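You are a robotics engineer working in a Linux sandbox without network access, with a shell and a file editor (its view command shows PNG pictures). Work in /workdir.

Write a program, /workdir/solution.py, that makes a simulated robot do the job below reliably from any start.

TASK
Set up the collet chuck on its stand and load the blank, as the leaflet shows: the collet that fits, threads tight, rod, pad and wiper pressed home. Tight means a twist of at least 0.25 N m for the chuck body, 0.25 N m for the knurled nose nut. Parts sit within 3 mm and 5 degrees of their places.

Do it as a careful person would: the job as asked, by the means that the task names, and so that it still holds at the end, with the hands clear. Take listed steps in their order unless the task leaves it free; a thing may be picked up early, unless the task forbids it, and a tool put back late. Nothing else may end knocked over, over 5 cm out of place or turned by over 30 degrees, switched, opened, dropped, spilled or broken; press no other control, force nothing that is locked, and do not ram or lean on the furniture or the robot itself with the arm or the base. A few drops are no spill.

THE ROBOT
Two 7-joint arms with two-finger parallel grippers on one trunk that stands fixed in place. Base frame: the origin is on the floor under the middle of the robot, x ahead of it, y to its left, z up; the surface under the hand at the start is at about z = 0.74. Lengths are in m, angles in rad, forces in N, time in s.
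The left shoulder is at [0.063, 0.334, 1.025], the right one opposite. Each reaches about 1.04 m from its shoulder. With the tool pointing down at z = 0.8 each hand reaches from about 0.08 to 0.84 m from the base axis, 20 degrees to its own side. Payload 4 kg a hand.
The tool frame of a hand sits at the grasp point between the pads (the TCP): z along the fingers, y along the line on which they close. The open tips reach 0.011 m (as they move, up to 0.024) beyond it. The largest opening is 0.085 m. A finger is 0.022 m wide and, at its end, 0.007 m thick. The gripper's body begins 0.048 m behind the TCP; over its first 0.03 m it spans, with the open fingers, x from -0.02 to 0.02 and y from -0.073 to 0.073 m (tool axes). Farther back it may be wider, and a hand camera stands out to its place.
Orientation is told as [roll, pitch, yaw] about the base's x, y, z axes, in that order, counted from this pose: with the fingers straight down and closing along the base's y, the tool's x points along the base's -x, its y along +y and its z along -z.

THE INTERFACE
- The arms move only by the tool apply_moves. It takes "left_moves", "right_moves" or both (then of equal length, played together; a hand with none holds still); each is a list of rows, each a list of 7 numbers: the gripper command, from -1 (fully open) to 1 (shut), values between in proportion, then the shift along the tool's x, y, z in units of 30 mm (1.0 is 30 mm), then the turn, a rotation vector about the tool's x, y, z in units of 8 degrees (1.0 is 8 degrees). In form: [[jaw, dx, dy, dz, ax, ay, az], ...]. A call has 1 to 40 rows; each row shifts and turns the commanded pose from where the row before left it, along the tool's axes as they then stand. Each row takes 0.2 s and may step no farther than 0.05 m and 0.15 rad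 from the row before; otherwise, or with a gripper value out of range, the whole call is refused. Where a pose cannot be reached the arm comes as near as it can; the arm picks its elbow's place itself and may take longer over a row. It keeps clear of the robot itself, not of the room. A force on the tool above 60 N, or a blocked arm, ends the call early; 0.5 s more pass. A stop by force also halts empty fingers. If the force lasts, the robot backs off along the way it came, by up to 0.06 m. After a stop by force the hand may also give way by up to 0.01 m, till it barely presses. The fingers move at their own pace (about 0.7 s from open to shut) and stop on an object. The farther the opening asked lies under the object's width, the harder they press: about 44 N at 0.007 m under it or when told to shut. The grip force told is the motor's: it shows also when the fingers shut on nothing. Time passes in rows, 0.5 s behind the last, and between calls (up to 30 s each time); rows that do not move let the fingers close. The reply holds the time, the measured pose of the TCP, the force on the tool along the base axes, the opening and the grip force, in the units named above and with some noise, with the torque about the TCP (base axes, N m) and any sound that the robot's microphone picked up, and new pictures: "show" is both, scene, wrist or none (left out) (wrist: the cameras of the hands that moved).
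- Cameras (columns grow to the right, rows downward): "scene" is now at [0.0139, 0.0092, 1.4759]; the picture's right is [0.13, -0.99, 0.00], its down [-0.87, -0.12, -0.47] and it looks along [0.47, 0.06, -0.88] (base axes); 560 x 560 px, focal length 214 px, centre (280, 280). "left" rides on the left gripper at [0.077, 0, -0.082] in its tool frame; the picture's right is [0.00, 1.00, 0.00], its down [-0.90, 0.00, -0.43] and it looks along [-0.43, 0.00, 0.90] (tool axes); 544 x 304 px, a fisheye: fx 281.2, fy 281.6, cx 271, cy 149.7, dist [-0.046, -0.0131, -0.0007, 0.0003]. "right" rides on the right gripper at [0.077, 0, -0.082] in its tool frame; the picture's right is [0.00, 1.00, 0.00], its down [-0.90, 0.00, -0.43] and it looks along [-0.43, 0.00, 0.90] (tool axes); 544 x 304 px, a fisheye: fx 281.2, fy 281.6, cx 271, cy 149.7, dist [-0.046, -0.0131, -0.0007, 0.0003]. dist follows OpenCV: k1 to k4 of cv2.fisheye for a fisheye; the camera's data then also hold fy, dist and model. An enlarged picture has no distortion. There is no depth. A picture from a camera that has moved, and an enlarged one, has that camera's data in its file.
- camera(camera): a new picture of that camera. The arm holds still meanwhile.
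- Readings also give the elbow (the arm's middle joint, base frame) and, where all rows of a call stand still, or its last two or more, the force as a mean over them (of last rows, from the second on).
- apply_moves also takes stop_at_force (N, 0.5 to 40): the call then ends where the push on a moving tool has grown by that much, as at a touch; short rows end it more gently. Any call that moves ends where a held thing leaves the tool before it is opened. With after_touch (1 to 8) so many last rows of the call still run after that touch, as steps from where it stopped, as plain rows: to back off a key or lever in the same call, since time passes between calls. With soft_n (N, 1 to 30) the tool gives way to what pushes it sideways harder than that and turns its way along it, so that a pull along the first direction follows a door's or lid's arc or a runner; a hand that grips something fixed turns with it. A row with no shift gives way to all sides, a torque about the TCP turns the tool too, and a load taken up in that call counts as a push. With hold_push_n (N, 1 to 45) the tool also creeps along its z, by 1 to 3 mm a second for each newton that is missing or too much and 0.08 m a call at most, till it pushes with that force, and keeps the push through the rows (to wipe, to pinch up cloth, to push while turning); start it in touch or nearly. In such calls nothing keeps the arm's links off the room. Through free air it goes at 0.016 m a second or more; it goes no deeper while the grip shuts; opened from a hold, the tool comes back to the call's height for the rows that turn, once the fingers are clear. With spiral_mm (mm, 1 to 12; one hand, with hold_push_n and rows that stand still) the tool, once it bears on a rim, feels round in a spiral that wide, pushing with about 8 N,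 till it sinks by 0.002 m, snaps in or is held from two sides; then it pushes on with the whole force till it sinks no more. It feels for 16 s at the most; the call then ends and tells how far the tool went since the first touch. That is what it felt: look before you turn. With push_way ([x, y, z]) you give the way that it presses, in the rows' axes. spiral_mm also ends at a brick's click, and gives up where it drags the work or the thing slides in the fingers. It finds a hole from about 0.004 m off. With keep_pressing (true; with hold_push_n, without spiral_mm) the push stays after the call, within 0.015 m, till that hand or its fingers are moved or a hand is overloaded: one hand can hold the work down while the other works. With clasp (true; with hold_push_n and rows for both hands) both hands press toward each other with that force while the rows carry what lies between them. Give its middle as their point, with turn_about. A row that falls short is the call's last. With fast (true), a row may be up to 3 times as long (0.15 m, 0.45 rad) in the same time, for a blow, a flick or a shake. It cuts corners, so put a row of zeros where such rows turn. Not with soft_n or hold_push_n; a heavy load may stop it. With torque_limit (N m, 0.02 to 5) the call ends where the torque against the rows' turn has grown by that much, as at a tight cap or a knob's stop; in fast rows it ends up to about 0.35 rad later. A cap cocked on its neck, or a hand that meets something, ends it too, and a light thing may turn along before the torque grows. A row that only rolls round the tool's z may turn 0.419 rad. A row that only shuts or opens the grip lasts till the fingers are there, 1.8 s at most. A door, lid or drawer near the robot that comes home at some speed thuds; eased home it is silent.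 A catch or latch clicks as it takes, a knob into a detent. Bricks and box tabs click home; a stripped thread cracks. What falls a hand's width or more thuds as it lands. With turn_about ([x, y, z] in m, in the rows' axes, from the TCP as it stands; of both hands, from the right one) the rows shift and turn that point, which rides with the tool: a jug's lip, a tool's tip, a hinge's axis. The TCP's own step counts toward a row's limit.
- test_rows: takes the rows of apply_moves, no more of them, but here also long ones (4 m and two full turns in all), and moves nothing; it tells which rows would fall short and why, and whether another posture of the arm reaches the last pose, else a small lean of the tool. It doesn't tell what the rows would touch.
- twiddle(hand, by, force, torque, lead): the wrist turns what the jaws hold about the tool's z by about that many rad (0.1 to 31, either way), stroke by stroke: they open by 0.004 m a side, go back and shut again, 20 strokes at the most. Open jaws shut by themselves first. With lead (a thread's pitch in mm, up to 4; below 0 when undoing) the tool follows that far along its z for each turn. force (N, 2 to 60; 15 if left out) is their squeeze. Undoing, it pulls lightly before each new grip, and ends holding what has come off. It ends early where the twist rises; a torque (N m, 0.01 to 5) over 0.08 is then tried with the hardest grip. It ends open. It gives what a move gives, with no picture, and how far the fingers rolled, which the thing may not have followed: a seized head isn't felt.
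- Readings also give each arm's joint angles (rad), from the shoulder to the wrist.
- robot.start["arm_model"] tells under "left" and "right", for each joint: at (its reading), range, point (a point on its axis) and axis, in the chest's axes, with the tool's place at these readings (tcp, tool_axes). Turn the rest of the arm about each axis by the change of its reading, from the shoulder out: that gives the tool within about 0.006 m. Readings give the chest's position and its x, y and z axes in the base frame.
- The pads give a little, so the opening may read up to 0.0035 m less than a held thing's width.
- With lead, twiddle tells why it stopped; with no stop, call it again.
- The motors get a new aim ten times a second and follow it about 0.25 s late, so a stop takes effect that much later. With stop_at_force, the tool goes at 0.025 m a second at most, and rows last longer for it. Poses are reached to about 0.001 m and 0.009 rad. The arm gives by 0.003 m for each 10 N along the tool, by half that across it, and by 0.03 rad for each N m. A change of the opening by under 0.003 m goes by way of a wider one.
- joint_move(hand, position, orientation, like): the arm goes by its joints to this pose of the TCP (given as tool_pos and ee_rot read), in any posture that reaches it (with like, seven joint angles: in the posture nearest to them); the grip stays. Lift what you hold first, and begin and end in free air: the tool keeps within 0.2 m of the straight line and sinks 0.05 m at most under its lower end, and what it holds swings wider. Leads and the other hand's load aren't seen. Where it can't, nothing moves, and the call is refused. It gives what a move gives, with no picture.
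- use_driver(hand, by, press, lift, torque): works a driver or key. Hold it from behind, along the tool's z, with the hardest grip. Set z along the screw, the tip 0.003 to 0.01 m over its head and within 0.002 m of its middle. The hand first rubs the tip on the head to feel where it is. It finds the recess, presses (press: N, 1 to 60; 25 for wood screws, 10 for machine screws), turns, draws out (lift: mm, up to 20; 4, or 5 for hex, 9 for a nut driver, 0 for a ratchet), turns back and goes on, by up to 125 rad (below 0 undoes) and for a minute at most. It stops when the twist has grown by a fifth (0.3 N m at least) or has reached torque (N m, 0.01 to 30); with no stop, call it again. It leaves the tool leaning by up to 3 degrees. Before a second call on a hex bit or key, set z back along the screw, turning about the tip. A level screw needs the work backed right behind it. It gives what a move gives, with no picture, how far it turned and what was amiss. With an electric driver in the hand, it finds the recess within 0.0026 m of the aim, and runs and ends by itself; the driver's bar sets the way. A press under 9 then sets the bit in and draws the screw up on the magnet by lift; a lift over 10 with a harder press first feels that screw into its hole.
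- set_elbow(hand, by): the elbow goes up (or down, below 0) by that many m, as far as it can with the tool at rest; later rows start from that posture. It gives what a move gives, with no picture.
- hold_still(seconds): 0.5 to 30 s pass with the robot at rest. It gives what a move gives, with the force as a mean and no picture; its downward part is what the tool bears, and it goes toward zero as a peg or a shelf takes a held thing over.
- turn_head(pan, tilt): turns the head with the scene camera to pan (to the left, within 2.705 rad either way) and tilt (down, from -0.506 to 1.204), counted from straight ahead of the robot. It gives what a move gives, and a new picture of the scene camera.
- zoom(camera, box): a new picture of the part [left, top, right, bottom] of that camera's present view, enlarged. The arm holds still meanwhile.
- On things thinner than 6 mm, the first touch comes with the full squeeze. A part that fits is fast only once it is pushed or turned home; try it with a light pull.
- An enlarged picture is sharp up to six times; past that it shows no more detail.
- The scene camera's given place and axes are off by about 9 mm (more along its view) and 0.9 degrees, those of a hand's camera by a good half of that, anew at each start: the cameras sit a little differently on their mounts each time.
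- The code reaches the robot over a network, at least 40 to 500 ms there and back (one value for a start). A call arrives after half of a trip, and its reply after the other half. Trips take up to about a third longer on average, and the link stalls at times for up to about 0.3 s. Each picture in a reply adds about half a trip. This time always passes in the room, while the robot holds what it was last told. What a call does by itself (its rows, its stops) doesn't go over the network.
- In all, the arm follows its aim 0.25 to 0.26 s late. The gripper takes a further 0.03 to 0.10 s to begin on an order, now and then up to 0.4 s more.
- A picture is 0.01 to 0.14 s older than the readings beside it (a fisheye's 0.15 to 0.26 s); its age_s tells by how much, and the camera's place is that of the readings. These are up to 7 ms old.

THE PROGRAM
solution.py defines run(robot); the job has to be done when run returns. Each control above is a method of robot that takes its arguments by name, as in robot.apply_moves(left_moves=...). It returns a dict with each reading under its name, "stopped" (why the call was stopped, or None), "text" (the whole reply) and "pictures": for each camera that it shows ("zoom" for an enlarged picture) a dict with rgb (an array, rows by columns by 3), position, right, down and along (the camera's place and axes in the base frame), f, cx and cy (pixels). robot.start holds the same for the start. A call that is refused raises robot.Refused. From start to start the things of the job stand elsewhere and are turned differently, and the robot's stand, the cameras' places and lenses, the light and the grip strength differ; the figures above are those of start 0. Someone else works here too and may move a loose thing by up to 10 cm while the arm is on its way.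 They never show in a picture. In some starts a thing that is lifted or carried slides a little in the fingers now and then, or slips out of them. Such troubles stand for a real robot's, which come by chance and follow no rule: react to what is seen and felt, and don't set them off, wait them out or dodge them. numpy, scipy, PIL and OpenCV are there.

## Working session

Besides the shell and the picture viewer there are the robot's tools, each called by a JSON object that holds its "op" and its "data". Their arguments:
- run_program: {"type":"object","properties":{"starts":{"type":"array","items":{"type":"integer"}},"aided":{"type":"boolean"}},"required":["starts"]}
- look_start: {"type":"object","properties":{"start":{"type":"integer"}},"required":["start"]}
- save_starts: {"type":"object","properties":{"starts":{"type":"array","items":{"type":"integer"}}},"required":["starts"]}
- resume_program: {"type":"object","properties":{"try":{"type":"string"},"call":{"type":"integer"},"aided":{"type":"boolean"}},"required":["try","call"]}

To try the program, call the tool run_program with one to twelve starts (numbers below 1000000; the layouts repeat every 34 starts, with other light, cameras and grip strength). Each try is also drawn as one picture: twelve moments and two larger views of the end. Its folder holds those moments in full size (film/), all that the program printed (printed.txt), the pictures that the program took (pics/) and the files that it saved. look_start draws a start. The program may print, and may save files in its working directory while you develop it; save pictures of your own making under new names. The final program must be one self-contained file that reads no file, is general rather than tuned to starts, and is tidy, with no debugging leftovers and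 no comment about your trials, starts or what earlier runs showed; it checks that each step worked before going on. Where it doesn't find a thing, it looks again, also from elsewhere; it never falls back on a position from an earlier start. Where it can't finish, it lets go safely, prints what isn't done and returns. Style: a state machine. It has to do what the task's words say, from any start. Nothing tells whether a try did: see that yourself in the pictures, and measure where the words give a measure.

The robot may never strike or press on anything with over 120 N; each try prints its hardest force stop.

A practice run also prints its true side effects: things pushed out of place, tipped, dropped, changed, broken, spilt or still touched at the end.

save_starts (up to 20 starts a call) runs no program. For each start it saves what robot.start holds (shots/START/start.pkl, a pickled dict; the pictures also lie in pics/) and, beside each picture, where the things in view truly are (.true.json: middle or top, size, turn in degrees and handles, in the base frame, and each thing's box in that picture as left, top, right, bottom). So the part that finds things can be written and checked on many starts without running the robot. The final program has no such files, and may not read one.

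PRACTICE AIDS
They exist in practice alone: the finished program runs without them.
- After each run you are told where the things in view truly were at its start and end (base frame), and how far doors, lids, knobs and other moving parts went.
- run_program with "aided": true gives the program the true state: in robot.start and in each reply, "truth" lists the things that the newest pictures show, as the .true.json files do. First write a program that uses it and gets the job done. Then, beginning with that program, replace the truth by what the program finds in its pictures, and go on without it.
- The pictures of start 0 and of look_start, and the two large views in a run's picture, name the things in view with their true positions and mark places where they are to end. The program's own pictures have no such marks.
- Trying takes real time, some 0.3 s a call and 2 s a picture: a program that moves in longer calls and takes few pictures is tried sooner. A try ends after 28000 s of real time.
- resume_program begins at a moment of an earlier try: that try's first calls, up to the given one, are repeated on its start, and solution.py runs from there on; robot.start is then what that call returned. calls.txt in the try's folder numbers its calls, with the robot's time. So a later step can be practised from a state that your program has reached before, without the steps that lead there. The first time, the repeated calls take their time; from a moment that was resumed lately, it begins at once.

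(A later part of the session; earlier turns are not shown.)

```bash
cd /workdir && sed -n '/DROP/,$p' runs/022_start50/log.txt | cut -c1-260 | grep -v "apply2 " | head -170
```

```text
== DROP brass stop pad 7
  #115 189.8 l apply26 p [647.5 114.5 139.2] spin 4.0 lean 0.041 F [ 0.   0.1 -0.3] w 20.9 J [ 0.3  0.9 -0.1  1.   0.   1.3  0.8]
      MOVED brass stop pad [0.647, 0.114, 0.859] [0.735, 0.347, 0.751] 90
  #116 191.0 l apply1 p [647.5 114.5 139.4] spin 4.0 lean 0.041 F [-0.4  0.6 -0.8] w 51.5
      MOVED brass stop pad [0.735, 0.347, 0.751] [0.736, 0.627, 0.751] 90
== RECOVER brass stop pad (call 117) cpu 43
      MOVED brass stop pad [0.736, 0.627, 0.751] [0.737, 0.723, 0.751] 90
  #118 193.4 l apply1 p [647.5 114.5 139.3] spin 4.0 lean 0.041 F [ 0.2 -0.2 -0.2] w 51.5
      MOVED brass stop pad [0.737, 0.723, 0.751] [0.737, 0.765, 0.749] 90
  #119 195.0 l apply5 p [648.5 116.2 190. ] spin 4.0 lean 0.041 F [-0.8 -0.3 -0.3] w 51.5
== SEARCH brass stop pad (call 119) cpu 43
  #120 196.4 l apply4 p [643.8 108.6 182.9] spin 4.0 lean 0.004 F [ 0.2 -0.6 -0.4] w 85.2
  #123 200.8 l apply16 p [645.  107.8 183.4] spin 2.2 lean 0.004 F [0.5 0.9 0.9] w 85.2 J [ 0.5  0.9  0.3  0.9 -0.3  1.4 -0.8]
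    @125 examine [644.5 109.2] 0.4 [611.4 118.2  50.2] tilt 70.2 | T [737. 765.   9.] tilt 90 yaw 90.0 cpu 8
  #126 209.7 l apply4 p [648.9 115.3 180. ] spin 2.2 lean 0.005 F [-0.3 -0.3  0. ] w 85.2
  #128 214.3 l apply5 p [622.4 157.4 153.8] spin 2.2 lean 0.002 F [-0.3  0.2 -0.2] w 85.2
  #131 218.6 l apply16 p [623.4 158.2 114.7] spin 4.0 lean 0.006 F [-0.2 -0.3  0.6] w 85.2 J [ 0.2  0.8 -0.1  1.2  0.1  1.1  0.8]
    @133 examine [623.8 157.6] 0.2 [653.4 146.   48.2] tilt 114.1 | T [737. 765.   9.] tilt 90 yaw 90.0 cpu 6
  #134 230.4 l apply24 p [332.7 581.5 299.4] spin 4.0 lean 0.002 F [ 0.3 -0.1  0. ] w 85.2 J [-0.6  0.2  0.2  1.7 -0.   1.3  0.9]
  #144 260.0 r apply26 p [ 852.9 -260.4  127.2] spin 3.9 lean 0.302 F [0.  0.2 0.3] w 85.1 J [ 0.1  1.2  0.2  0.4 -0.2  1.2 -0.7]
  #147 264.2 r apply16 p [ 854.  -259.2  130. ] spin 2.1 lean 0.299 F [ 0.  -1.3  0. ] w 85.1 J [ 0.1  1.2 -0.   0.4  0.   1.2  1. ]
    @149 examine [ 888.8 -256.3] 0.38 [ 902.9 -245.1   34.6] tilt 87.0 | T [737. 765.   9.] tilt 90 yaw 90.0 cpu 6
  #150 276.1 r apply26 p [ 330.  -578.5  301. ] spin 2.1 lean 0.003 F [ 0.8 -1.   0.8] w 85.1 J [-0.6  0.2  0.2  1.7 -0.   1.3  1.1]
  #151 281.4 l apply23 p [839.5 600.  123.8] spin 4.0 lean 0.389 F [ 0.1  0.1 -1.1] w 85.2 J [-0.3  1.2  0.1  0.4 -0.1  1.1  0.9]
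  #154 285.6 l apply16 p [840.8 600.5 123.4] spin 2.2 lean 0.391 F [-0.3 -0.6 -0.7] w 85.2 J [-0.3  1.2  0.3  0.4 -0.3  1.1 -0.9]
    @156 examine [884.2 613.8] 0.21 [896.6 617.2  28.5] tilt 78.5 | T [737. 765.   9.] tilt 90 yaw 90.0 cpu 6
  #157 296.6 l apply24 p [328.7 580.5 303.7] spin 2.2 lean 0.002 F [ 1.3  0.8 -0.7] w 85.2 J [-0.3  0.2  0.5  1.7 -0.1  1.3 -0.8]
  #158 302.6 r apply26 p [ 910.6 -440.9  102.8] spin 2.1 lean 0.481 F [0.3 0.6 0. ] w 85.1 J [-0.1  1.3  0.   0.4 -0.   1.   1.1]
  #161 307.8 r apply17 p [ 902.6 -441.   121.4] spin 3.9 lean 0.480 F [ 0.  -0.2  0.1] w 85.1 J [-0.1  1.2  0.2  0.5 -0.2  1.  -0.7]
    @163 examine [ 957.4 -446.8] 0.43 [ 931.6 -421.4   10.5] tilt 90.0 | T [737. 765.   9.] tilt 90 yaw 90.0 cpu 5
  #164 319.7 r apply25 p [ 333.1 -582.   298.6] spin 3.9 lean 0.003 F [-0.5  0.   0.1] w 85.1 J [-0.4  0.2  0.4  1.7 -0.1  1.3 -0.7]
  #165 325.9 l apply27 p [705.5 111.4 112.6] spin 2.2 lean 0.004 F [-0.6 -0.1 -1.5] w 85.2 J [ 0.4  1.1  0.1  0.7 -0.1  1.4 -0.9]
  #168 330.2 l apply16 p [709.5 109.1 153.3] spin 4.0 lean 0.003 F [1.2 0.1 1. ] w 85.2 J [ 0.3  1.1 -0.1  0.5  0.1  1.5  0.8]
    @170 examine [706.5 109.2] 0.2 [702.7 146.8   9.4] tilt 86.3 | T [737. 765.   9.] tilt 90 yaw 90.0 cpu 6
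  #171 338.0 l apply5 p [689.  152.7 154.5] spin 4.0 lean 0.002 F [ 0.3  0.3 -0.2] w 85.2
  #174 342.4 l apply16 p [687.5 154.  113.4] spin 2.2 lean 0.003 F [ 0.7 -0.6  0.5] w 85.2 J [ 0.4  1.   0.2  0.9 -0.2  1.3 -0.9]
    @176 examine [688.3 153.1] 0.19 [675.6 166.   27.2] tilt 81.4 | T [737. 765.   9.] tilt 90 yaw 90.0 cpu 7
  #177 350.5 l apply5 p [644.9 170.2 133.6] spin 2.2 lean 0.004 F [ 0.2 -1.7 -0.4] w 85.2
  #180 354.9 l apply16 p [643.9 172.7 114.8] spin 4.0 lean 0.006 F [ 0.3 -0.6 -0.1] w 85.2 J [ 0.2  0.9 -0.2  1.1  0.2  1.1  0.7]
    @182 examine [644.5 171.2] 0.2 [667.3 157.7  27.5] tilt 131.5 | T [737. 765.   9.] tilt 90 yaw 90.0 cpu 7
  #183 363.1 l apply5 p [601.2 152.3 114.5] spin 4.0 lean 0.003 F [-0.2  0.6  0. ] w 85.2
  #186 367.5 l apply16 p [600.  152.3 152.5] spin 2.2 lean 0.002 F [-0.5  0.3 -0.3] w 85.2 J [ 0.4  0.7  0.2  1.3 -0.2  1.1 -0.8]
    @188 examine [600.6 153.1] 0.17 [625.7 164.9  33.7] tilt 68.2 | T [737. 765.   9.] tilt 90 yaw 90.0 cpu 7
  #189 375.9 l apply5 p [581.1 109.2 112.9] spin 2.2 lean 0.005 F [ 0.2 -0.1  0.8] w 85.2
  #192 380.2 l apply16 p [584.2 109.8 155.5] spin 4.0 lean 0.004 F [-0.1  0.5 -0.7] w 85.2 J [ 0.3  0.8 -0.3  1.3  0.2  1.1  0.7]
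    @194 examine [582.5 109.2] 0.22 [577.3 103.9  10.4] tilt 90.0 | T [737. 765.   9.] tilt 90 yaw 90.0 cpu 6
  #195 388.0 l apply5 p [601.   65.  133.3] spin 4.0 lean 0.003 F [0.6 0.1 0. ] w 85.2
  #198 392.4 l apply16 p [601.1  65.7 113.5] spin 2.2 lean 0.006 F [ 0.2 -0.9 -0.4] w 85.2 J [ 0.5  0.9  0.2  1.2 -0.1  1.1 -0.9]
    @200 examine [600.6  65.4] 0.21 [592.8  80.3  34.3] tilt 68.3 | T [737. 765.   9.] tilt 90 yaw 90.0 cpu 7
  #201 400.9 l apply5 p [643.2  46.3 135.1] spin 2.2 lean 0.000 F [ 0.5  1.2 -0.3] w 85.2
  #204 405.2 l apply16 p [643.7  47.5 112.5] spin 4.0 lean 0.004 F [-0.7 -0.3 -0.2] w 85.2 J [ 0.4  1.  -0.2  0.9  0.2  1.3  0.8]
    @206 examine [644.5  47.2] 0.31 [673.1  49.6  33.9] tilt 92.2 | T [737. 765.   9.] tilt 90 yaw 90.0 cpu 6
  #207 413.0 l apply5 p [689.   65.4 114.1] spin 4.0 lean 0.003 F [-0.2  0.1 -1.3] w 85.2
  #210 417.6 l apply16 p [689.4  65.5 153.1] spin 2.2 lean 0.009 F [-0.2  0.2  0.4] w 85.2 J [ 0.4  1.1  0.1  0.6 -0.1  1.5 -0.9]
    @212 examine [688.3  65.4] 0.33 [681.   53.8  34.4] tilt 90.2 | T [737. 765.   9.] tilt 90 yaw 90.0 cpu 6
  #213 426.1 l apply8 p [550.8  -0.2 179.8] spin 2.0 lean 0.003 F [-0.8  0.2 -0.5] w 85.2
  #215 430.9 l apply7 p [473.9 -22.6 115.3] spin 2.0 lean 0.003 F [ 0.7  0.7 -0.2] w 85.2
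  #218 435.1 l apply16 p [476.1 -24.8 111.9] spin 3.8 lean 0.006 F [-0.6  0.8 -0.8] w 85.2 J [ 0.5  0.8 -0.4  1.4  0.3  1.   0.4]
    @220 examine [476.2 -24.1] 0.2 [475.5 -26.5  10.5] tilt 90.0 | T [737. 765.   9.] tilt 90 yaw 90.0 cpu 6
  #221 444.2 l apply12 p [720.1  15.5 177.3] spin 4.3 lean 0.177 F [-0.9  0.   0.4] w 85.2
  #223 452.4 l apply22 p [552.2 238.7 178. ] spin 2.0 lean 0.004 F [ 0.4 -0.2  0. ] w 85.2 J [ 0.3  0.6  0.1  1.5 -0.1  1.1 -1.1]
  #225 457.4 l apply7 p [550.9 208.9 115.1] spin 2.0 lean 0.003 F [ 0.1 -0.2  0.2] w 85.2
  #228 461.7 l apply16 p [549.1 206.8 113.1] spin 3.8 lean 0.002 F [-0.6  0.2  0.3] w 85.2 J [ 0.   0.7 -0.4  1.6  0.3  0.9  0.4]
    @230 examine [550.2 208.1] 0.11 [552.5 208.9  10.5] tilt 90.0 | T [737. 765.   9.] tilt 90 yaw 90.0 cpu 6
  #231 470.4 l apply10 p [744.8 240.9 178.1] spin 4.3 lean 0.030 F [-1.  -0.7 -0.6] w 85.2
  #233 475.3 l apply7 p [769.7 203.4 114.5] spin 4.3 lean 0.057 F [-0.5  0.5 -0.1] w 85.2
  #236 479.6 l apply16 p [768.  202.9 113.4] spin 2.5 lean 0.064 F [-0.4 -0.3 -1.3] w 85.2 J [ 0.1  1.2 -0.2  0.5  0.2  1.4 -0.7]
    @238 examine [774.7 201.8] 0.4 [776.5 174.1  10.8] tilt 90.0 | T [737. 765.   9.] tilt 90 yaw 90.0 cpu 6
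  #239 490.0 l apply18 p [349.5  -0.7 182.8] spin 2.0 lean 0.006 F [-0.4  0.7  0.5] w 85.2 J [ 0.6  0.5 -0.3  1.7  0.2  1.  -1.3]
  #241 495.2 l apply8 p [253.6  -6.9 112.6] spin 2.0 lean 0.004 F [0.2 0.4 0. ] w 85.2
  #244 499.3 l apply16 p [251.9 -10.7 115.3] spin 3.8 lean 0.004 F [-0.3 -0.5  0.6] w 85.2 J [ 0.5  0.6 -0.9  1.9  0.6  0.9  0. ]
    @246 examine [252.3  -9.6] 0.22 [228.   -6.9  19.1] tilt 97.5 | T [737. 765.   9.] tilt 90 yaw 90.0 cpu 5
  #247 507.4 l apply12 p [350.2 240.4 177.4] spin 4.3 lean 0.002 F [ 0.9  0.4 -0.6] w 85.2
  #249 512.1 l apply8 p [250.2 170.9 113.1] spin 4.3 lean 0.027 F [ 0.8 -0.3  0.8] w 85.2
  #252 516.3 l apply16 p [250.5 171.7 116.3] spin 2.5 lean 0.031 F [0.3 0.6 0.5] w 85.2 J [ 0.2  0.3 -0.5  2.4  0.2  0.6 -0.9]
    @254 examine [248.7 173. ] 0.22 [229.6 175.6  26.8] tilt 116.5 | T [737. 765.   9.] tilt 90 yaw 90.0 cpu 5
  #255 526.0 l apply21 p [330.6 579.9 300.1] spin 2.5 lean 0.003 F [ 0.8  0.4 -0.2] w 85.2 J [-0.7  0.2  0.1  1.7 -0.   1.3 -0.6]
  #256 531.9 r apply26 p [ 547.3 -239.   181.2] spin 2.0 lean 0.007 F [ 1.5 -0.2  0.5] w 85.1 J [-0.   0.6 -0.3  1.5  0.2  1.1  1. ]
  #258 536.8 r apply8 p [ 540.3 -137.4  112.2] spin 2.0 lean 0.003 F [ 0.1 -0.6  0.2] w 85.1
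  #261 541.0 r apply16 p [ 539.2 -134.8  114.9] spin 3.8 lean 0.007 F [-0.9 -0.3  0.8] w 85.1 J [ 0.5  0.7  0.1  1.5 -0.1  0.9 -0.6]
    @263 examine [ 539.7 -135.7] 0.23 [ 550.1 -167.2    9.4] tilt 72.4 | T [737. 765.   9.] tilt 90 yaw 90.0 cpu 6
  #264 550.0 r apply11 p [ 745.1 -241.8  179.4] spin 4.3 lean 0.027 F [-0.5  0.7 -0.1] w 85.1
  #266 555.0 r apply8 p [ 810.5 -159.5  111.3] spin 4.3 lean 0.210 F [-0.5  0.1 -0.9] w 85.1
  #269 559.2 r apply16 p [ 808.4 -159.3  111.6] spin 2.5 lean 0.214 F [ 0.1 -1.3  1.1] w 85.1 J [ 0.2  1.2  0.   0.5 -0.   1.3  0.7]
    @271 examine [ 830.  -155.2] 0.38 [ 828.3 -187.6    8.9] tilt 90.7 | T [737. 765.   9.] tilt 90 yaw 90.0 cpu 6
  #272 571.1 r apply27 p [ 331.6 -579.2  302. ] spin 2.5 lean 0.002 F [-1.2 -0.6  0.2] w 85.1 J [-0.5  0.2  0.3  1.7 -0.   1.3  0.7]
  #273 574.6 l apply14 p [547.8 480.1 179.1] spin 2.0 lean 0.004 F [ 0.3 -1.   0.1] w 85.2 J [-0.3  0.6 -0.   1.5  0.   1.1 -1.1]
  #275 582.1 l apply20 p [741.  477.6 181.2] spin 4.3 lean 0.063 F [0.  0.5 0.3] w 85.2 J [-0.3  1.1 -0.5  0.5  0.4  1.5  1. ]
  #277 591.2 l apply27 p [ 347.1 -238.6  178.3] spin 2.0 lean 0.005 F [0.4 0.8 0.7] w 85.2 J [ 1.   0.9 -0.3  0.9  0.2  1.4 -1.3]
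  #279 596.5 l apply10 p [236.2 -87.3 113.6] spin 2.0 lean 0.007 F [-0.5  0.4 -0.3] w 85.2
  #282 600.7 l apply16 p [238.7 -89.3 114.4] spin 3.8 lean 0.003 F [ 0.  -0.2 -0.4] w 85.2 J [ 0.7  0.7 -0.8  1.7  0.6  1.   0.1]
    @284 examine [237.1 -87.9] 0.21 [263.6 -67.1  32.6] tilt 105.7 | T [737. 765.   9.] tilt 90 yaw 90.0 cpu 5
  #285 611.1 l apply21 p [348.9 481.6 179.9] spin 4.3 lean 0.004 F [-1.  0.  0.] w 85.2 J [-1.1  0.3 -0.7  2.1  0.2  0.9  0.9]
  #287 616.0 l apply9 p [215.3 474.3 113.2] spin 4.3 lean 0.150 F [-0.3 -0.2  0.1] w 85.2
  #290 620.2 l apply16 p [215.9 477.6 112.8] spin 2.5 lean 0.151 F [-0.3 -0.4  0.9] w 85.2 J [-0.9  0.3 -0.2  2.4  0.1  0.7 -0.7]
    @292 examine [205.  466.8] 0.19 [205.  447.8  34.5] tilt 56.6 | T [737. 765.   9.] tilt 90 yaw 90.0 cpu 5
  #293 629.0 l apply15 p [330.4 581.1 299.1] spin 2.5 lean 0.002 F [ 0.2  0.7 -0.6] w 85.2 J [-0.9  0.2 -0.1  1.7  0.   1.3 -0.6]
  #294 632.4 r apply14 p [ 546.1 -480.4  177. ] spin 2.0 lean 0.000 F [-0.1  0.5 -0.1] w 85.1 J [-0.3  0.6  0.   1.5 -0.   1.1  1.2]
  #296 636.9 r apply8 p [ 588.7 -380.8  116.9] spin 2.0 lean 0.005 F [ 0.5  0.5 -0.4] w 85.1
  #299 641.0 r apply16 p [ 586.3 -382.2  113.2] spin 3.8 lean 0.007 F [-0.3  0.5 -0.1] w 85.1 J [ 0.2  0.7  0.4  1.5 -0.3  1.  -0.4]
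    @301 examine [ 586.  -381.1] 0.1 [ 607.9 -378.6   10.5] tilt 90.0 | T [737. 765.   9.] tilt 90 yaw 90.0 cpu 4
  #302 648.3 r apply10 p [ 743.5 -478.2  180.8] spin 4.3 lean 0.031 F [ 0.2  0.  -0.4] w 85.1
  #304 655.1 r apply18 p [ 349.9 -478.5  179.3] spin 2.0 lean 0.003 F [-0.9  0.8 -0.3] w 85.1 J [-0.3  0.2  0.2  2.1 -0.1  0.9  1.2]
  #306 659.9 r apply7 p [ 396.5 -483.3  113.6] spin 2.0 lean 0.004 F [ 0.3 -0.1  0.4] w 85.1
  #309 664.1 r apply16 p [ 395.8 -482.4  114. ] spin 3.8 lean 0.005 F [ 0.7 -0.2 -0.2] w 85.1 J [ 0.1  0.5  0.7  2.1 -0.4  0.7 -0.2]
    @311 examine [ 395.9 -482.3] 0.12 [ 384.9 -509.2   10.5] tilt 90.0 | T [737. 765.   9.] tilt 90 yaw 90.0 cpu 5
== WITHDRAW brass stop pad (call 311) cpu 249
  #312 670.4 r apply1 p [ 395.9 -482.4  114.2] spin 3.8 lean 0.007 F [ 0.   0.2 -0.3] w 85.1
  #313 672.0 r apply5 p [ 395.2 -483.4  164.9] spin 3.8 lean 0.002 F [-0.2  1.2 -1.2] w 85.1
  #314 675.0 r apply12 p [ 331.2 -578.8  300.9] spin 3.8 lean 0.004 F [ 0.   0.5 -0.7] w 85.1
```

```bash
cd /workdir && grep -v "apply2 " runs/022_start50/log.txt | sed -n '/== LOCATE stop rod/,/== NEXT_STEP stop/p' | cut -c1-260 | head -90
```

```text
== LOCATE stop rod (call 28) cpu 16
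  #29 68.3 l apply10 p [532.6 243.2 173.5] spin 3.5 lean 0.003 F [-0.3  0.2 -0.1] w 85.4
== PICK stop rod (call 30) cpu 19
  #31 73.2 l apply8 p [530.5 244.   98. ] spin 3.5 lean 0.000 F [-0.4  0.7 -0.8] w 27.8
    @32 fit stop rod 0.77 [528.  245.   22.3] tilt 0.0 tool [-2.6  0.4 97.7] | T [529. 246.  22.] tilt 0 yaw -159.0
  #33 74.9 l apply4 p [528.3 244.9  59. ] spin 3.5 lean 0.003 F [-1.3 -0.3 -0.8] w 27.8
    @34 fit stop rod 0.68 [527.7 244.8  22.5] tilt 0.0 tool [-0.3  0.2 58.5] | T [529. 246.  22.] tilt 0 yaw -159.0
  #36 77.5 l apply1 p [527.7 245.   49.7] spin 3.5 lean 0.009 F [ 1.2 -0.4  0.8] w 11.9
== INSPECT stop rod (call 36) cpu 21
  #37 78.7 l apply3 p [528.3 244.9  69.5] spin 3.5 lean 0.009 F [ 0.4  0.6 -0.2] w 0.0 31.8
!! TROUBLE the stop rod has left the fingers | T [528. 245.  22.] tilt 0 yaw -154.0
== RECOVER stop rod (call 38) cpu 21
  #39 80.1 l apply1 p [528.2 244.9  69.3] spin 3.5 lean 0.010 F [-0.8 -0.5  0.4] w 27.9
  #40 81.7 l apply5 p [528.2 245.1 119.1] spin 3.5 lean 0.009 F [-0.3  0.2  0.4] w 27.9
== SEARCH stop rod (call 40) cpu 21
  #41 84.2 l apply6 p [526.7 243.4 179.3] spin 3.5 lean 0.004 F [ 0.4 -0.4  0.1] w 85.3
  #43 90.1 l apply6 p [528.6 246.1 119.4] spin 3.5 lean 0.004 F [-0.8 -0.7  0.1] w 85.3
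  #46 94.4 l apply16 p [528.2 243.5 120.9] spin 1.7 lean 0.003 F [ 0.  -0.4  0.1] w 85.3 J [ 0.6  0.7  0.6  1.7 -0.5  0.9 -1.1]
    @48 examine [528.3 243.8] 0.72 [527.8 244.1  22.6] tilt 0.0 | T [528. 245.  22.] tilt 0 yaw -154.0 cpu 2
== PICK stop rod (call 48) cpu 27
  #49 100.2 l apply8 p [528.3 243.6  98.4] spin 1.0 lean 0.002 F [ 0.1 -0.3  0.3] w 28.4
    @50 fit stop rod 0.79 [528.1 243.9  22.6] tilt 0.0 tool [ 0.2 -0.1 97.8] | T [528. 245.  22.] tilt 0 yaw -154.0
  #51 102.0 l apply4 p [526.3 243.8  60.9] spin 1.0 lean 0.003 F [ 0.  -0.7  0.5] w 28.4
    @52 fit stop rod 0.82 [528.2 243.5  22.5] tilt 0.0 tool [-1.   1.8 60.4] | T [528. 245.  22.] tilt 0 yaw -154.0
  #53 103.6 l apply3 p [528.9 244.   50.2] spin 1.0 lean 0.003 F [ 0.2 -0.1  0.1] w 28.4
  #58 108.9 l apply1 p [527.8 243.8  49.4] spin 1.0 lean 0.002 F [0.4 1.1 0.8] w 11.9
== INSPECT stop rod (call 58) cpu 29
  #59 110.3 l apply3 p [529.3 244.7  69.8] spin 1.0 lean 0.002 F [ 0.8 -0.3  0.6] w 0.1 4.0
!! TROUBLE the stop rod has left the fingers | T [527. 244.  22.] tilt 5 yaw -153.0
== RECOVER stop rod (call 60) cpu 29
  #61 111.7 l apply1 p [528.4 244.6  70. ] spin 1.0 lean 0.002 F [ 0.6  0.8 -0.3] w 28.0
  #62 113.3 l apply5 p [528.  242.7 121. ] spin 1.0 lean 0.000 F [-0.8  0.4 -0.7] w 28.0
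== SEARCH stop rod (call 62) cpu 29
  #63 115.8 l apply6 p [530.1 245.1 177.6] spin 1.0 lean 0.000 F [-0.1  0.6  0.3] w 85.0
  #65 121.9 l apply6 p [527.2 241.9 119.8] spin 1.0 lean 0.003 F [0.1 0.8 0.8] w 85.0
  #68 126.2 l apply16 p [525.5 242.1 120.4] spin 2.8 lean 0.003 F [ 0.2 -1.1  0. ] w 85.0 J [ 0.4  0.6  0.3  1.7 -0.2  0.9 -0.1]
    @70 examine [526.4 242.1] 0.73 [527.  241.8  22.3] tilt 0.0 | T [528. 243.  22.] tilt 0 yaw -150.0 cpu 2
== PICK stop rod (call 70) cpu 35
  #71 132.8 l apply12 p [527.7 242.5  99.1] spin 4.0 lean 0.005 F [-0.3 -0.1  0. ] w 28.3
    @72 fit stop rod 0.8 [527.  242.   22.5] tilt 0.0 tool [ 0.3  1.3 98.6] | T [528. 243.  22.] tilt 0 yaw -150.0
  #73 134.6 l apply4 p [526.9 242.2  59.3] spin 4.0 lean 0.004 F [-0.2 -0.5  0.1] w 28.3
    @74 fit stop rod 0.74 [527.  242.   22.3] tilt 0.0 tool [ 0. -0. 59.] | T [528. 243.  22.] tilt 0 yaw -150.0
  #75 136.2 l apply3 p [527.7 242.1  48.8] spin 4.0 lean 0.007 F [-0.9 -0.1  0.2] w 28.3
  #78 139.4 l apply1 p [526.2 241.9  49.3] spin 4.0 lean 0.004 F [0.6 0.5 0.2] w 11.9
== INSPECT stop rod (call 78) cpu 37
  #79 140.6 l apply3 p [526.1 241.6  69.3] spin 4.0 lean 0.004 F [ 0.5  0.  -0.9] w 11.9 41.8
    @80 fit stop rod 0.67 [525.3 240.6  43. ] tilt 0.0 tool [ 0.6  1.3 48.2] | T [526. 241.  43.] tilt 0 yaw -150.0
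    @80 fit stop rod 0.67 [525.3 240.6  43. ] tilt 0.0 tool [ 0.6  1.3 48.3] | T [526. 241.  43.] tilt 0 yaw -150.0
    @80 fit stop rod 0.66 [525.2 240.8  42.6] tilt 0.4 tool [ 0.5  1.3 48.7] | T [526. 241.  43.] tilt 0 yaw -150.0
== ALIGN stop rod (call 80) cpu 37
  #81 146.3 l apply21 p [645.2 109.  132.3] spin 4.0 lean 0.005 F [ 0.   0.7 -0.4] w 11.6 J [ 0.3  0.9 -0.1  1.   0.1  1.2  0.8]
    @82 fit stop rod 0.63 [644.4 108.  106. ] tilt 0.2 tool [ 0.9  1.1 48.3] | T [645. 108. 106.] tilt 0 yaw -148.0
    @82 fit stop rod 0.65 [644.4 108.1 105.8] tilt 0.2 tool [ 0.7  1.1 48.5] | T [645. 108. 106.] tilt 0 yaw -148.0
    @82 fit stop rod 0.65 [644.3 108.3 105.5] tilt 0.3 tool [ 0.7  1.1 48.8] | T [645. 108. 106.] tilt 0 yaw -148.0
    @83 fit stand 0.8 [644.4 109.3   0.1] tilt 0.0 tool [  0.1   0.6 132.2] 
  #84 148.4 l apply3 p [645.3 111.1 116.1] spin 4.0 lean 0.007 F [-0.7  0.7  0.1] w 11.6
== INSERT stop rod (call 89) cpu 38
  #90 155.2 l apply3 stop_at_f=7.0 p [644.5 110.7 110.8] spin 4.0 lean 0.007 F [-0.1 -0.3  0.2] w 11.6 stopped in row 3 (left hand): the force on the tool changed by as much as was asked; the commanded pose now lies on the row's line, as far along as th
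    @91 fit stop rod 0.66 [643.9 109.8  84.4] tilt 0.4 tool [ 0.5  1.  48.4] | T [645. 110.  84.] tilt 0 yaw -148.0
    @91 fit stop rod 0.65 [644.  109.7  84.6] tilt 0.4 tool [ 0.7  1.1 48.2] | T [645. 110.  84.] tilt 0 yaw -148.0
    @91 fit stop rod 0.65 [643.9 109.8  84.3] tilt 1.0 tool [ 0.8  1.1 48.5] | T [645. 110.  84.] tilt 0 yaw -148.0
  #92 157.0 l apply3 stop_at_f=10.0 p [644.9 110.8 102.1] spin 4.0 lean 0.004 F [-1.7  0.2  1. ] w 11.6
  #93 158.2 l apply3 stop_at_f=9.2 p [644.9 110.5  97.9] spin 4.0 lean 0.003 F [-4.   2.2  4.6] w 11.6
  #94 159.3 l apply3 stop_at_f=5.6 p [644.8 110.4  97. ] spin 4.0 lean 0.003 F [-1.   0.7 -0.1] w 11.6 heard: snap stopped in row 2 (left hand): the force on the tool changed by as much as was asked; the commanded pose now lies on the row's line, as far along 
  #95 160.4 l apply1 p [646.1 109.9  96.7] spin 4.0 lean 0.009 F [ 0.6 -0.1 -0.6] w 27.6
  #96 162.0 l apply5 p [645.6 109.8 147.5] spin 4.0 lean 0.009 F [-0.1  0.7  0.7] w 27.6
== VERIFY stop rod (call 96) cpu 39
  #97 163.4 l apply4 p [644.6 109.8 136.5] spin 4.0 lean 0.006 F [-0.3  0.3 -0.6] w 84.7
    @98 fit stop rod 0.78 [644.4 109.   71.1] tilt 0.1 tool [ 0.9 -0.1 87.4] | T [645. 110.  70.] tilt 0 yaw -148.0
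== NEXT_STEP stop rod (call 98) cpu 39
```

```bash
cd /workdir && grep -v "apply2 " runs/022_start53/log.txt | grep -B22 -A30 "TROUBLE" | cut -c1-260 | head -90
```

```text
    @374 fit eeve blank 0.76 [720.6  -2.9  24.6] tilt 79.0 tool [44.1  0.1 38.6] | T [724.  -7.  32.] tilt 90 yaw 40.0
== SET_DOWN sleeve blank (call 374) cpu 242
  #375 904.8 l apply3 p [711.3   6.7  65.4] spin 3.5 lean 0.099 F [ 0.2  0.4 -2.3] w 24.5
  #376 921.2 l apply40 p [451.  -13.9 119.9] spin 4.6 lean 0.270 F [ 0.  -0.5 -0.3] w 24.5 J [ 0.3  0.8 -0.5  1.5  0.1  1.   1.5]
  #377 923.8 l apply9 p [431.4  12.5  49.9] spin 4.7 lean 0.289 F [ 0.6  0.8 -0.7] w 24.5
  #378 925.8 l apply7 stop_at_f=4 p [432.4  12.7  34.1] spin 4.7 lean 0.291 F [-0.7 -0.7 -0.2] w 24.5 stopped in row 6 (left hand): the force on the tool changed by as much as was asked; the commanded pose now lies on the row's line, as far along as th
      MOVED slim sleeve blank [0.417, -0.003, 0.758] [0.419, -0.002, 0.753] 90
  #379 926.9 l apply1 p [432.4  12.6  34.1] spin 4.7 lean 0.289 F [ 0.6 -0.4  0.1] w 41.0
  #380 928.6 l apply5 p [433.1  13.4  85.1] spin 4.8 lean 0.291 F [-0.6 -0.6 -0.2] w 41.0
== LOCATE sleeve blank (call 380) cpu 250
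== SEARCH sleeve blank (call 380) cpu 250
  #381 931.2 l apply7 p [419.   -0.  125.2] spin 4.7 lean 0.005 F [0.  1.2 0.8] w 85.1
  #384 936.0 l apply16 p [420.4   0.3 126.4] spin 3.0 lean 0.005 F [-0.3  0.2  0.3] w 85.1 J [ 0.8  0.6  0.1  1.6 -0.1  0.9 -0.1]
    @386 examine [420.   0.] 0.69 [418.1  -1.2  12.7] tilt 90.0 | T [419.  -2.  13.] tilt 90 yaw -43.0 cpu 12
== PICK sleeve blank (call 386) cpu 262
  #387 954.5 l apply19 p [411.   -9.7  75.9] spin 1.6 lean 0.801 F [-0.2 -0.3  0.1] w 41.0 J [ 1.7  1.1  0.9  1.6 -0.   1.  -1.8]
    @388 fit eeve blank 0.81 [418.2  -0.6  12.9] tilt 90.0 tool [-12.8  -2.   77.2] | T [419.  -2.  13.] tilt 90 yaw -43.0
  #389 956.6 l apply4 p [410.9  -8.6  35.2] spin 1.6 lean 0.796 F [-0.7  0.   0.3] w 41.0
    @390 fit eeve blank 0.86 [418.4  -1.   13.2] tilt 90.0 tool [16.2  0.2 48. ] | T [419.  -2.  13.] tilt 90 yaw -43.0
  #392 959.6 l apply1 p [410.8  -8.8  26.2] spin 1.6 lean 0.801 F [-0.6  0.3  1.3] w 24.4
== INSPECT sleeve blank (call 392) cpu 264
  #393 960.9 l apply3 p [410.3  -8.9  49.3] spin 1.6 lean 0.803 F [0.5 1.2 6.3] w 0.0 4.0
!! TROUBLE the sleeve blank has left the fingers | T [416.  -4.  12.] tilt 90 yaw -45.0
== RECOVER sleeve blank (call 394) cpu 264
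      MOVED slim sleeve blank [0.416, -0.004, 0.752] [0.442, -0.03, 0.753] 90
  #395 963.1 l apply1 p [410.5  -9.3  49.3] spin 1.6 lean 0.801 F [ 0.1 -1.1 -0.4] w 41.0
      MOVED slim sleeve blank [0.442, -0.03, 0.753] [0.455, -0.043, 0.753] 90
  #396 964.8 l apply5 p [410.   -8.8  95.8] spin 1.6 lean 0.801 F [-0.7  0.7  0.1] w 41.0
== SEARCH sleeve blank (call 396) cpu 264
  #397 968.3 l apply11 p [418.6  -1.  179.6] spin 1.6 lean 0.004 F [-0.2  0.5 -0.4] w 85.5
  #399 973.9 l apply7 p [452.  -42.5 125.8] spin 1.6 lean 0.005 F [-0.1  0.   0.1] w 85.5
  #402 978.8 l apply16 p [453.7 -43.1 128.2] spin 3.4 lean 0.004 F [ 0.2 -0.6  0.4] w 85.5 J [ 0.8  0.7 -0.   1.4  0.   1.   0.2]
    @404 examine [453.  -42.1] 0.71 [454.7 -42.7  12.2] tilt 90.0 | T [455. -43.  13.] tilt 90 yaw 135.0 cpu 2
== PICK sleeve blank (call 404) cpu 269
  #405 988.3 l apply22 p [447.7 -50.   75.9] spin 1.6 lean 0.799 F [ 0.5  0.1 -0.4] w 40.8 J [ 1.6  1.2  0.9  1.4 -0.   1.  -1.8]
    @406 fit eeve blank 0.81 [454.2 -42.4  12.5] tilt 90.0 tool [-14.1  -1.3  76.5] | T [455. -43.  13.] tilt 90 yaw 135.0
  #407 990.4 l apply4 p [446.6 -49.3  35.7] spin 1.6 lean 0.799 F [ 0.1 -1.2  0.1] w 40.4
    @408 fit eeve blank 0.85 [454.6 -42.9  13.1] tilt 90.0 tool [15.3  0.9 48.1] | T [455. -43.  13.] tilt 90 yaw 135.0
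  #416 1000.3 l apply1 p [446.8 -50.4  27.1] spin 1.6 lean 0.792 F [0.7 0.1 0.9] w 24.5
== INSPECT sleeve blank (call 416) cpu 272
  #417 1001.6 l apply3 p [446.4 -50.2  45.4] spin 1.6 lean 0.792 F [ 0.1 -0.4 -0.9] w 24.5 32.0
    @418 fit eeve blank 0.7 [453.9 -42.7  31.6] tilt 90.0 tool [22.2 -0.2 42.1] | T [454. -43.  31.] tilt 90 yaw 122.0
    @418 fit eeve blank 0.72 [453.9 -42.7  31.9] tilt 90.0 tool [22.4 -0.2 42. ] | T [454. -43.  31.] tilt 90 yaw 122.0
    @418 fit eeve blank 0.7 [453.9 -42.7  32.1] tilt 89.2 tool [22.2 -0.2 42.1] | T [454. -43.  31.] tilt 90 yaw 122.0
== SET_DOWN sleeve blank (call 418) cpu 272
  #419 1015.4 l apply25 p [426.1 -17.5  60. ] spin 1.2 lean 0.772 F [ 0.  -0.1 -1.4] w 24.5 J [ 0.4  0.9  0.1  1.8 -1.1  1.  -0.6]
  #420 1017.4 l apply7 stop_at_f=4 p [426.  -18.1  45.6] spin 1.2 lean 0.775 F [-0.7 -0.2 -0.4] w 24.5 stopped in row 6 (left hand): the force on the tool changed by as much as was asked; the commanded pose now lies on the row's line, as far along as th
  #421 1018.7 l apply1 p [426.  -18.   45.6] spin 1.2 lean 0.775 F [ 0.   0.2 -0.5] w 41.2
  #422 1020.4 l apply5 p [425.9 -17.4  95.7] spin 1.2 lean 0.775 F [-0.7  0.6 -0.2] w 41.2
== LOCATE sleeve blank (call 422) cpu 279
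  #423 1025.0 l apply11 p [419.8 -29.9 185.8] spin 1.3 lean 0.004 F [-0.4  0.7 -1. ] w 85.3
== PICK sleeve blank (call 424) cpu 282
  #425 1029.7 l apply8 p [419.  -31.  113.5] spin 1.3 lean 0.002 F [ 0.1 -0.6  0.3] w 41.5
```

```bash
cd /workdir && for s in 48 49 52 53 54 55; do echo "--- $s"; grep -E "^== (DROP|SET_DOWN|NEXT_STEP)|examine|TROUBLE" runs/022_start$s/log.txt | sed -e 's/(call [0-9]*) cpu [0-9]*//' -e 's/cpu [0-9]*//' | cut -c1-150 | awk '/NEXT_STEP/{next}{print}'; done
```

```text
--- 48
== DROP stop rod 68
    @55 examine [ 562.5 -193.4] 0.61 [ 562.9 -193.3   10.1] tilt 102.6 | T [ 563. -194.   10.] tilt 103 yaw 177.0 
== SET_DOWN stop rod 
    @75 examine [360.  60.] 0.63 [362.6  64.   10.3] tilt 102.6 | T [363.  63.  10.] tilt 103 yaw -114.0 
== SET_DOWN stop rod 
!! TROUBLE the blue spacer ring is not where it was | T [765. 351.   5.] tilt 0 yaw 18.0
    @165 examine [747.6 271.6] 0.04 [761.  301.9  28. ] tilt 90.0 | T [765. 351.   5.] tilt 0 yaw 18.0 
    @173 examine [765.7 350.3] 0.92 [765.6 350.3   4.4] tilt 0.0 | T [765. 351.   5.] tilt 0 yaw 18.0 
== DROP sleeve blank 79
    @305 examine [ 573.6 -224.7] 0.68 [ 576.  -235.3   12.3] tilt 89.7 | T [ 576. -236.   12.] tilt 90 yaw -129.0 
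== SET_DOWN sleeve blank 
    @329 examine [420.  -0.] 0.68 [425.4  -0.2  12.9] tilt 90.0 | T [425.   0.  13.] tilt 90 yaw -137.0 
== SET_DOWN sleeve blank 
== SET_DOWN bronze thrust ring 
== DROP orange wiper ring 6
    @496 examine [594.9 -89.4] 0.33 [588.8 -89.2 143.7] tilt 154.2 | T [ 629. -315.    7.] tilt 180 yaw 11.0 
    @504 examine [ 628.5 -315.4] 0.88 [ 629.3 -314.4    7. ] tilt 180.0 | T [ 629. -315.    7.] tilt 180 yaw 11.0 
== SET_DOWN orange wiper ring 
    @525 examine [ 600. -450.] 0.77 [ 597.7 -450.3   20.6] tilt 90.0 | T [ 598. -451.   21.] tilt 90 yaw -13.0 
== SET_DOWN orange wiper ring 
--- 49
== DROP stop rod 25
    @50 examine [595.4 110.6] 0.0 [   0.    0. -718.] tilt 0.0 | T [748.  71.  10.] tilt 103 yaw -71.0 
    @58 examine [749.3  70.8] 0.64 [748.   71.5  10.6] tilt 102.6 | T [748.  71.  10.] tilt 103 yaw -71.0 
== SET_DOWN stop rod 
    @81 examine [540. 450.] 0.62 [541.7 452.1  10.4] tilt 102.6 | T [541. 452.  10.] tilt 102 yaw -119.0 
== SET_DOWN stop rod 
== DROP sleeve blank 0
    @250 examine [595.4 110.6] 0.87 [595.  110.9 130.8] tilt 0.2 | T [595. 110. 131.] tilt 0 yaw 142.0 
== SET_DOWN orange wiper ring 
== DROP orange wiper ring 22
    @367 examine [595.4 110.6] 0.3 [597.4 114.5 146.2] tilt 154.2 | T [446.  89.   7.] tilt 180 yaw -156.0 
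    @375 examine [446.4  90.4] 0.88 [446.5  89.5   6.8] tilt 180.0 | T [446.  89.   7.] tilt 180 yaw -156.0 
== SET_DOWN orange wiper ring 
    @397 examine [360. -60.] 0.75 [359.9 -63.2  21.1] tilt 90.0 | T [360. -63.  21.] tilt 90 yaw -53.0 
== SET_DOWN orange wiper ring 
--- 52
== DROP stop rod 26
    @55 examine [595.1 -89.6] 0.0 [   0.    0. -718.] tilt 0.0 | T [ 489. -192.   10.] tilt 103 yaw 100.0 
    @63 examine [ 489.6 -191.5] 0.58 [ 489.3 -192.    10.4] tilt 102.6 | T [ 489. -192.   10.] tilt 103 yaw 100.0 
== SET_DOWN stop rod 
!! TROUBLE the left hand did not arrive: stopped in row 15 (left hand): the held thing left the tool; the commanded pose is now the measured one | T [
    @90 examine [ 388.  -235.3] 0.61 [ 390.3 -237.8   11. ] tilt 102.6 | T [ 390. -236.   10.] tilt 103 yaw 106.0 
== SET_DOWN stop rod 
!! TROUBLE the left hand did not arrive: stopped in row 9 (left hand): the held thing left the tool; the commanded pose is now the measured one | T [6
    @149 examine [622.7 185.1] 0.92 [621.4 183.5   6.3] tilt 0.0 | T [621. 185.   7.] tilt 0 yaw -88.0 
== SET_DOWN brass stop pad 
== SET_DOWN blue spacer ring 
== SET_DOWN chuck body 
== DROP chuck body 4
    @284 examine [595.1 -91.1] 0.66 [595.  -89.7  88.7] tilt 1.6 | T [595. -90.  91.] tilt 0 yaw 6.0 
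!! TROUBLE the red band collet is not where it was | T [ 552. -389.   21.] tilt 0 yaw 141.0
    @311 examine [ 577.2 -346. ] 0.64 [ 552.9 -387.7   19.4] tilt 4.6 | T [ 552. -389.   21.] tilt 0 yaw 141.0 
== DROP sleeve blank 1
    @367 examine [595.1 -89.6] 0.89 [595.3 -90.5 131.3] tilt 0.6 | T [595. -91. 131.] tilt 0 yaw 2.0 
== SET_DOWN bronze thrust ring 
!! TROUBLE the left hand did not arrive: stopped in row 9 (left hand): the held thing left the tool; the commanded pose is now the measured one | T [6
    @398 examine [697.3 227.5] 0.92 [697.5 227.7   4.2] tilt 0.0 | T [697. 229.   4.] tilt 0 yaw 142.0 
== SET_DOWN bronze thrust ring 
== DROP knurled nose nut 50
    @469 examine [ 571.9 -237.9] 0.2 [ 567.2 -253.6   28.9] tilt 90.0 | T [  845. -1241.    32.] tilt 90 yaw 82.0 
    @475 examine [631.6 -59.2] 0.0 [   0.     0.  -722.5] tilt 0.0 | T [  845. -1241.    32.] tilt 90 yaw 82.0 
    @481 examine [ 616.2 -134.7] 0.15 [ 612.2 -139.7   69.4] tilt 98.1 | T [  845. -1241.    32.] tilt 90 yaw 82.0 
    @497 examine [575.9 -45. ] 0.18 [560.2 -54.1  64.5] tilt 79.2 | T [  845. -1241.    32.] tilt 90 yaw 82.0 
    @503 examine [ 557. -123.] 0.13 [ 574.  -141.3   50.4] tilt 86.5 | T [  845. -1241.    32.] tilt 90 yaw 82.0 
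    @509 examine [ 847.8 -362.4] 0.23 [ 875.3 -359.    54.2] tilt 108.3 | T [  845. -1241.    32.] tilt 90 yaw 82.0 
    @515 examine [595.1 -89.6] 0.1 [628.8 -93.9 185.4] tilt 72.2 | T [  845. -1241.    32.] tilt 90 yaw 82.0 
    @521 examine [657.1 -89.6] 0.2 [ 648.8 -114.9   68. ] tilt 98.9 | T [  845. -1241.    32.] tilt 90 yaw 82.0 
    @527 examine [595.1 -27.6] 0.0 [   0.     0.  -722.5] tilt 0.0 | T [  845. -1241.    32.] tilt 90 yaw 82.0 
    @533 examine [551.3 -45.8] 0.19 [547.3 -69.3  63.2] tilt 80.5 | T [  845. -1241.    32.] tilt 90 yaw 82.0 
    @539 examine [533.1 -89.6] 0.1 [539.8 -63.9  64.1] tilt 73.6 | T [  845. -1241.    32.] tilt 90 yaw 82.0 
    @545 examine [ 595.1 -151.6] 0.15 [ 613.5 -138.2   61.6] tilt 81.4 | T [  845. -1241.    32.] tilt 90 yaw 82.0 
    @551 examine [ 639.  -133.5] 0.2 [ 625.8 -132.5   58.5] tilt 70.8 | T [  845. -1241.    32.] tilt 90 yaw 82.0 
    @573 examine [ 749.8 -224.1] 0.37 [ 754.4 -245.3   44.5] tilt 95.4 | T [  845. -1241.    32.] tilt 90 yaw 82.0 
    @584 examine [834.4 347.9] 0.31 [855.6 341.6  55.1] tilt 92.0 | T [  845. -1241.    32.] tilt 90 yaw 82.0 
--- 53
== DROP stop rod 71
    @51 examine [632.6  -0.4] 0.24 [635.7  13.8  41.5] tilt 96.3 | T [525. -57.  10.] tilt 103 yaw -121.0 
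    @57 examine [565.7 -18.3] 0.16 [533.3 -49.1  12. ] tilt 65.2 | T [525. -57.  10.] tilt 103 yaw -121.0 
    @63 examine [575.7  45.3] 0.14 [589.   55.6  49.4] tilt 88.4 | T [525. -57.  10.] tilt 103 yaw -121.0 
    @69 examine [541.4 -37. ] 0.61 [524.5 -56.7  10.6] tilt 102.6 | T [525. -57.  10.] tilt 103 yaw -121.0 
== SET_DOWN stop rod 
    @93 examine [420.   0.] 0.61 [418.5  -0.4  10.1] tilt 102.6 | T [419.  -1.  10.] tilt 102 yaw 119.0 
== SET_DOWN stop rod 
== DROP brass stop pad 67
    @161 examine [577.4 126.7] 0.83 [576.9 126.5   7. ] tilt 0.0 | T [577. 126.   7.] tilt 0 yaw -113.0 
== DROP blue spacer ring 2
    @207 examine [594.2  10.5] 0.75 [594.2  10.4  44.8] tilt 1.1 | T [595.  10.  45.] tilt 0 yaw -128.0 
== SET_DOWN red band collet 
== DROP red band collet 72
    @288 examine [533.2 -27. ] 0.23 [538.7 -44.6  29.6] tilt 100.0 | T [ 318. -124.   21.] tilt 0 yaw -51.0 
    @304 examine [ 323.4 -119.5] 0.73 [ 317.9 -124.3   20.2] tilt 0.0 | T [ 318. -124.   21.] tilt 0 yaw -51.0 
== DROP sleeve blank 50
    @363 examine [725.2  -4. ] 0.66 [724.   -6.1  12.4] tilt 90.0 | T [724.  -6.  12.] tilt 90 yaw 42.0 
== SET_DOWN sleeve blank 
    @386 examine [420.   0.] 0.69 [418.1  -1.2  12.7] tilt 90.0 | T [419.  -2.  13.] tilt 90 yaw -43.0 
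!! TROUBLE the sleeve blank has left the fingers | T [416.  -4.  12.] tilt 90 yaw -45.0
    @404 examine [453.  -42.1] 0.71 [454.7 -42.7  12.2] tilt 90.0 | T [455. -43.  13.] tilt 90 yaw 135.0 
== SET_DOWN sleeve blank 
== DROP orange wiper ring 0
    @562 examine [595.4  10.3] 0.84 [595.5  10.3 142.6] tilt 1.5 | T [595.  10. 142.] tilt 0 yaw 52.0 
--- 54
== DROP stop rod 78
    @55 examine [609.1 117.9] 0.61 [608.3 117.6  10.4] tilt 102.6 | T [608. 117.  10.] tilt 103 yaw 179.0 
== SET_DOWN stop rod 
== DROP brass stop pad 36
    @130 examine [545.5  29.3] 0.0 [   0.    0. -733.] tilt 0.0 | T [271. 263.   7.] tilt 180 yaw 122.0 
    @137 examine [ 590.3 -139.4] 0.12 [ 590.8 -150.3   10.6] tilt 90.0 | T [271. 263.   7.] tilt 180 yaw 122.0 
    @143 examine [616.2  33.2] 0.0 [   0.    0. -733.] tilt 0.0 | T [271. 263.   7.] tilt 180 yaw 122.0 
    @149 examine [567.   32.9] 0.0 [   0.    0. -733.] tilt 0.0 | T [271. 263.   7.] tilt 180 yaw 122.0 
    @165 examine [ 853.  -245.2] 0.24 [ 838.5 -266.3    9.6] tilt 100.6 | T [271. 263.   7.] tilt 180 yaw 122.0 
    @172 examine [863.9 270.4] 0.3 [869.7 268.5  26.8] tilt 76.6 | T [271. 263.   7.] tilt 180 yaw 122.0 
    @178 examine [454.5 179.8] 0.22 [478.2 183.3  11. ] tilt 90.0 | T [271. 263.   7.] tilt 180 yaw 122.0 
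    @184 examine [595.6  10.8] 0.32 [569.9  -1.7  55.5] tilt 91.3 | T [271. 263.   7.] tilt 180 yaw 122.0 
    @190 examine [657.6  10.8] 0.22 [652.4  32.9  42.7] tilt 84.7 | T [271. 263.   7.] tilt 180 yaw 122.0 
    @196 examine [639.4  54.6] 0.24 [636.8  50.4  42. ] tilt 71.5 | T [271. 263.   7.] tilt 180 yaw 122.0 
    @202 examine [595.6  72.8] 0.24 [571.1  76.2  10.6] tilt 90.0 | T [271. 263.   7.] tilt 180 yaw 122.0 
    @208 examine [551.7  54.6] 0.32 [569.9  73.2  17.1] tilt 74.8 | T [271. 263.   7.] tilt 180 yaw 122.0 
    @214 examine [533.6  10.8] 0.17 [563.3 -10.6  46.1] tilt 69.3 | T [271. 263.   7.] tilt 180 yaw 122.0 
    @220 examine [551.7 -33.1] 0.21 [562.7 -28.9  32.9] tilt 96.5 | T [271. 263.   7.] tilt 180 yaw 122.0 
    @226 examine [595.6 -51.2] 0.31 [622.4 -36.3  24.3] tilt 82.5 | T [271. 263.   7.] tilt 180 yaw 122.0 
    @232 examine [639.4 -33.1] 0.31 [667.7 -43.7  10.4] tilt 90.0 | T [271. 263.   7.] tilt 180 yaw 122.0 
    @249 examine [ 558.6 -261.9] 0.08 [ 559.5 -261.    10.5] tilt 90.0 | T [271. 263.   7.] tilt 180 yaw 122.0 
    @260 examine [271.2 265.1] 0.9 [271.8 263.7   7.2] tilt 180.0 | T [271. 263.   7.] tilt 180 yaw 122.0 
== SET_DOWN brass stop pad 
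    @284 examine [570. 330.] 0.92 [575.9 353.7   7.4] tilt 0.0 | T [575. 353.   7.] tilt 0 yaw -143.0 
== DROP blue spacer ring 73
    @331 examine [647.  149.4] 0.92 [646.3 148.7   4.9] tilt 0.0 | T [646. 148.   5.] tilt 0 yaw 161.0 
== DROP red band collet 53
    @422 examine [ 591.  -116.3] 0.84 [ 590.3 -116.7   20.9] tilt 180.0 | T [ 591. -117.   20.] tilt 180 yaw -96.0 
== SET_DOWN red band collet 
    @446 examine [420.   0.] 0.81 [419.5  -0.8  20.7] tilt 180.0 | T [420.  -1.  20.] tilt 180 yaw -81.0 
== SET_DOWN red band collet 
    @465 examine [390.  30.] 0.64 [393.5  34.5  20.3] tilt 76.5 | T [394.  34.  20.] tilt 76 yaw -133.0 
== SET_DOWN red band collet 
== DROP sleeve blank 1
    @523 examine [594.7  10.1] 0.86 [594.8   6.9 155.1] tilt 6.6 | T [595.   7. 155.] tilt 7 yaw 58.0 
== DROP bronze thrust ring 59
    @583 examine [506.8 119.4] 0.92 [506.7 118.1   4.7] tilt 0.0 | T [506. 117.   4.] tilt 0 yaw -56.0 
== DROP knurled nose nut 5
    @644 examine [595.6  10.8] 0.64 [595.1  10.9 126.2] tilt 0.3 | T [595.  10. 126.] tilt 0 yaw 128.0 
== DROP orange wiper ring 51
    @687 examine [607.6 -56.2] 0.19 [628.2 -50.2  21.1] tilt 90.0 | T [ 424. -228.    7.] tilt 180 yaw 2.0 
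    @693 examine [568.7 -39.5] 0.18 [552.1 -16.8  33.7] tilt 81.2 | T [ 424. -228.    7.] tilt 180 yaw 2.0 
    @709 examine [ 429.1 -233.7] 0.87 [ 423.1 -227.8    6.8] tilt 180.0 | T [ 424. -228.    7.] tilt 180 yaw 2.0 
== SET_DOWN orange wiper ring 
    @731 examine [390.  30.] 0.75 [394.8  36.8  21.2] tilt 90.0 | T [395.  37.  21.] tilt 90 yaw 48.0 
== SET_DOWN orange wiper ring 
--- 55
== DROP stop rod 76
    @55 examine [538.7 -12.9] 0.63 [535.9 -16.8  10.3] tilt 102.6 | T [537. -17.  10.] tilt 103 yaw -53.0 
== SET_DOWN stop rod 
!! TROUBLE the left hand did not arrive: stopped in row 10 (left hand): the held thing left the tool; the commanded pose is now the measured one | T [
    @95 examine [445.8  42.8] 0.81 [446.5  42.5  21.8] tilt 0.0 | T [448.  42.  22.] tilt 0 yaw -57.0 
== DROP brass stop pad 18
    @139 examine [593.6 110.5] 0.4 [562.1 106.7  57.7] tilt 69.9 | T [583. 240.   7.] tilt 0 yaw -165.0 
    @147 examine [582.  240.3] 0.85 [581.4 240.4   6.4] tilt 0.0 | T [583. 240.   7.] tilt 0 yaw -165.0 
== SET_DOWN sleeve blank 
== SET_DOWN sleeve blank 
== DROP sleeve blank 7
    @315 examine [593.6 110.5] 0.7 [609.9 115.5 154.3] tilt 35.1 | T [611. 115. 155.] tilt 35 yaw -89.0 
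== SET_DOWN sleeve blank 
== DROP bronze thrust ring 37
    @389 examine [617.8 175.6] 0.86 [619.3 174.4  12.5] tilt 26.0 | T [621. 174.  13.] tilt 27 yaw 1.0 
== SET_DOWN knurled nose nut 
== DROP knurled nose nut 34
    @463 examine [505.   82.6] 0.72 [505.3  84.3  17.3] tilt 180.0 | T [507.  84.  18.] tilt 180 yaw -85.0 
== SET_DOWN knurled nose nut 
!! TROUBLE the left hand did not arrive: stopped in row 34 (left hand): the held thing left the tool; the commanded pose is now the measured one | T [
    @483 examine [351.7 -17.1] 0.73 [351.8 -17.4  28.6] tilt 90.0 | T [353. -18.  29.] tilt 90 yaw 117.0 
== SET_DOWN knurled nose nut 
!! TROUBLE the left hand did not arrive: stopped in row 23 (left hand): the held thing left the tool; the commanded pose is now the measured one | T [
    @519 examine [438.  124.3] 0.74 [437.9 123.4  18. ] tilt 0.0 | T [439. 123.  18.] tilt 0 yaw -171.0 
== SET_DOWN orange wiper ring 
```

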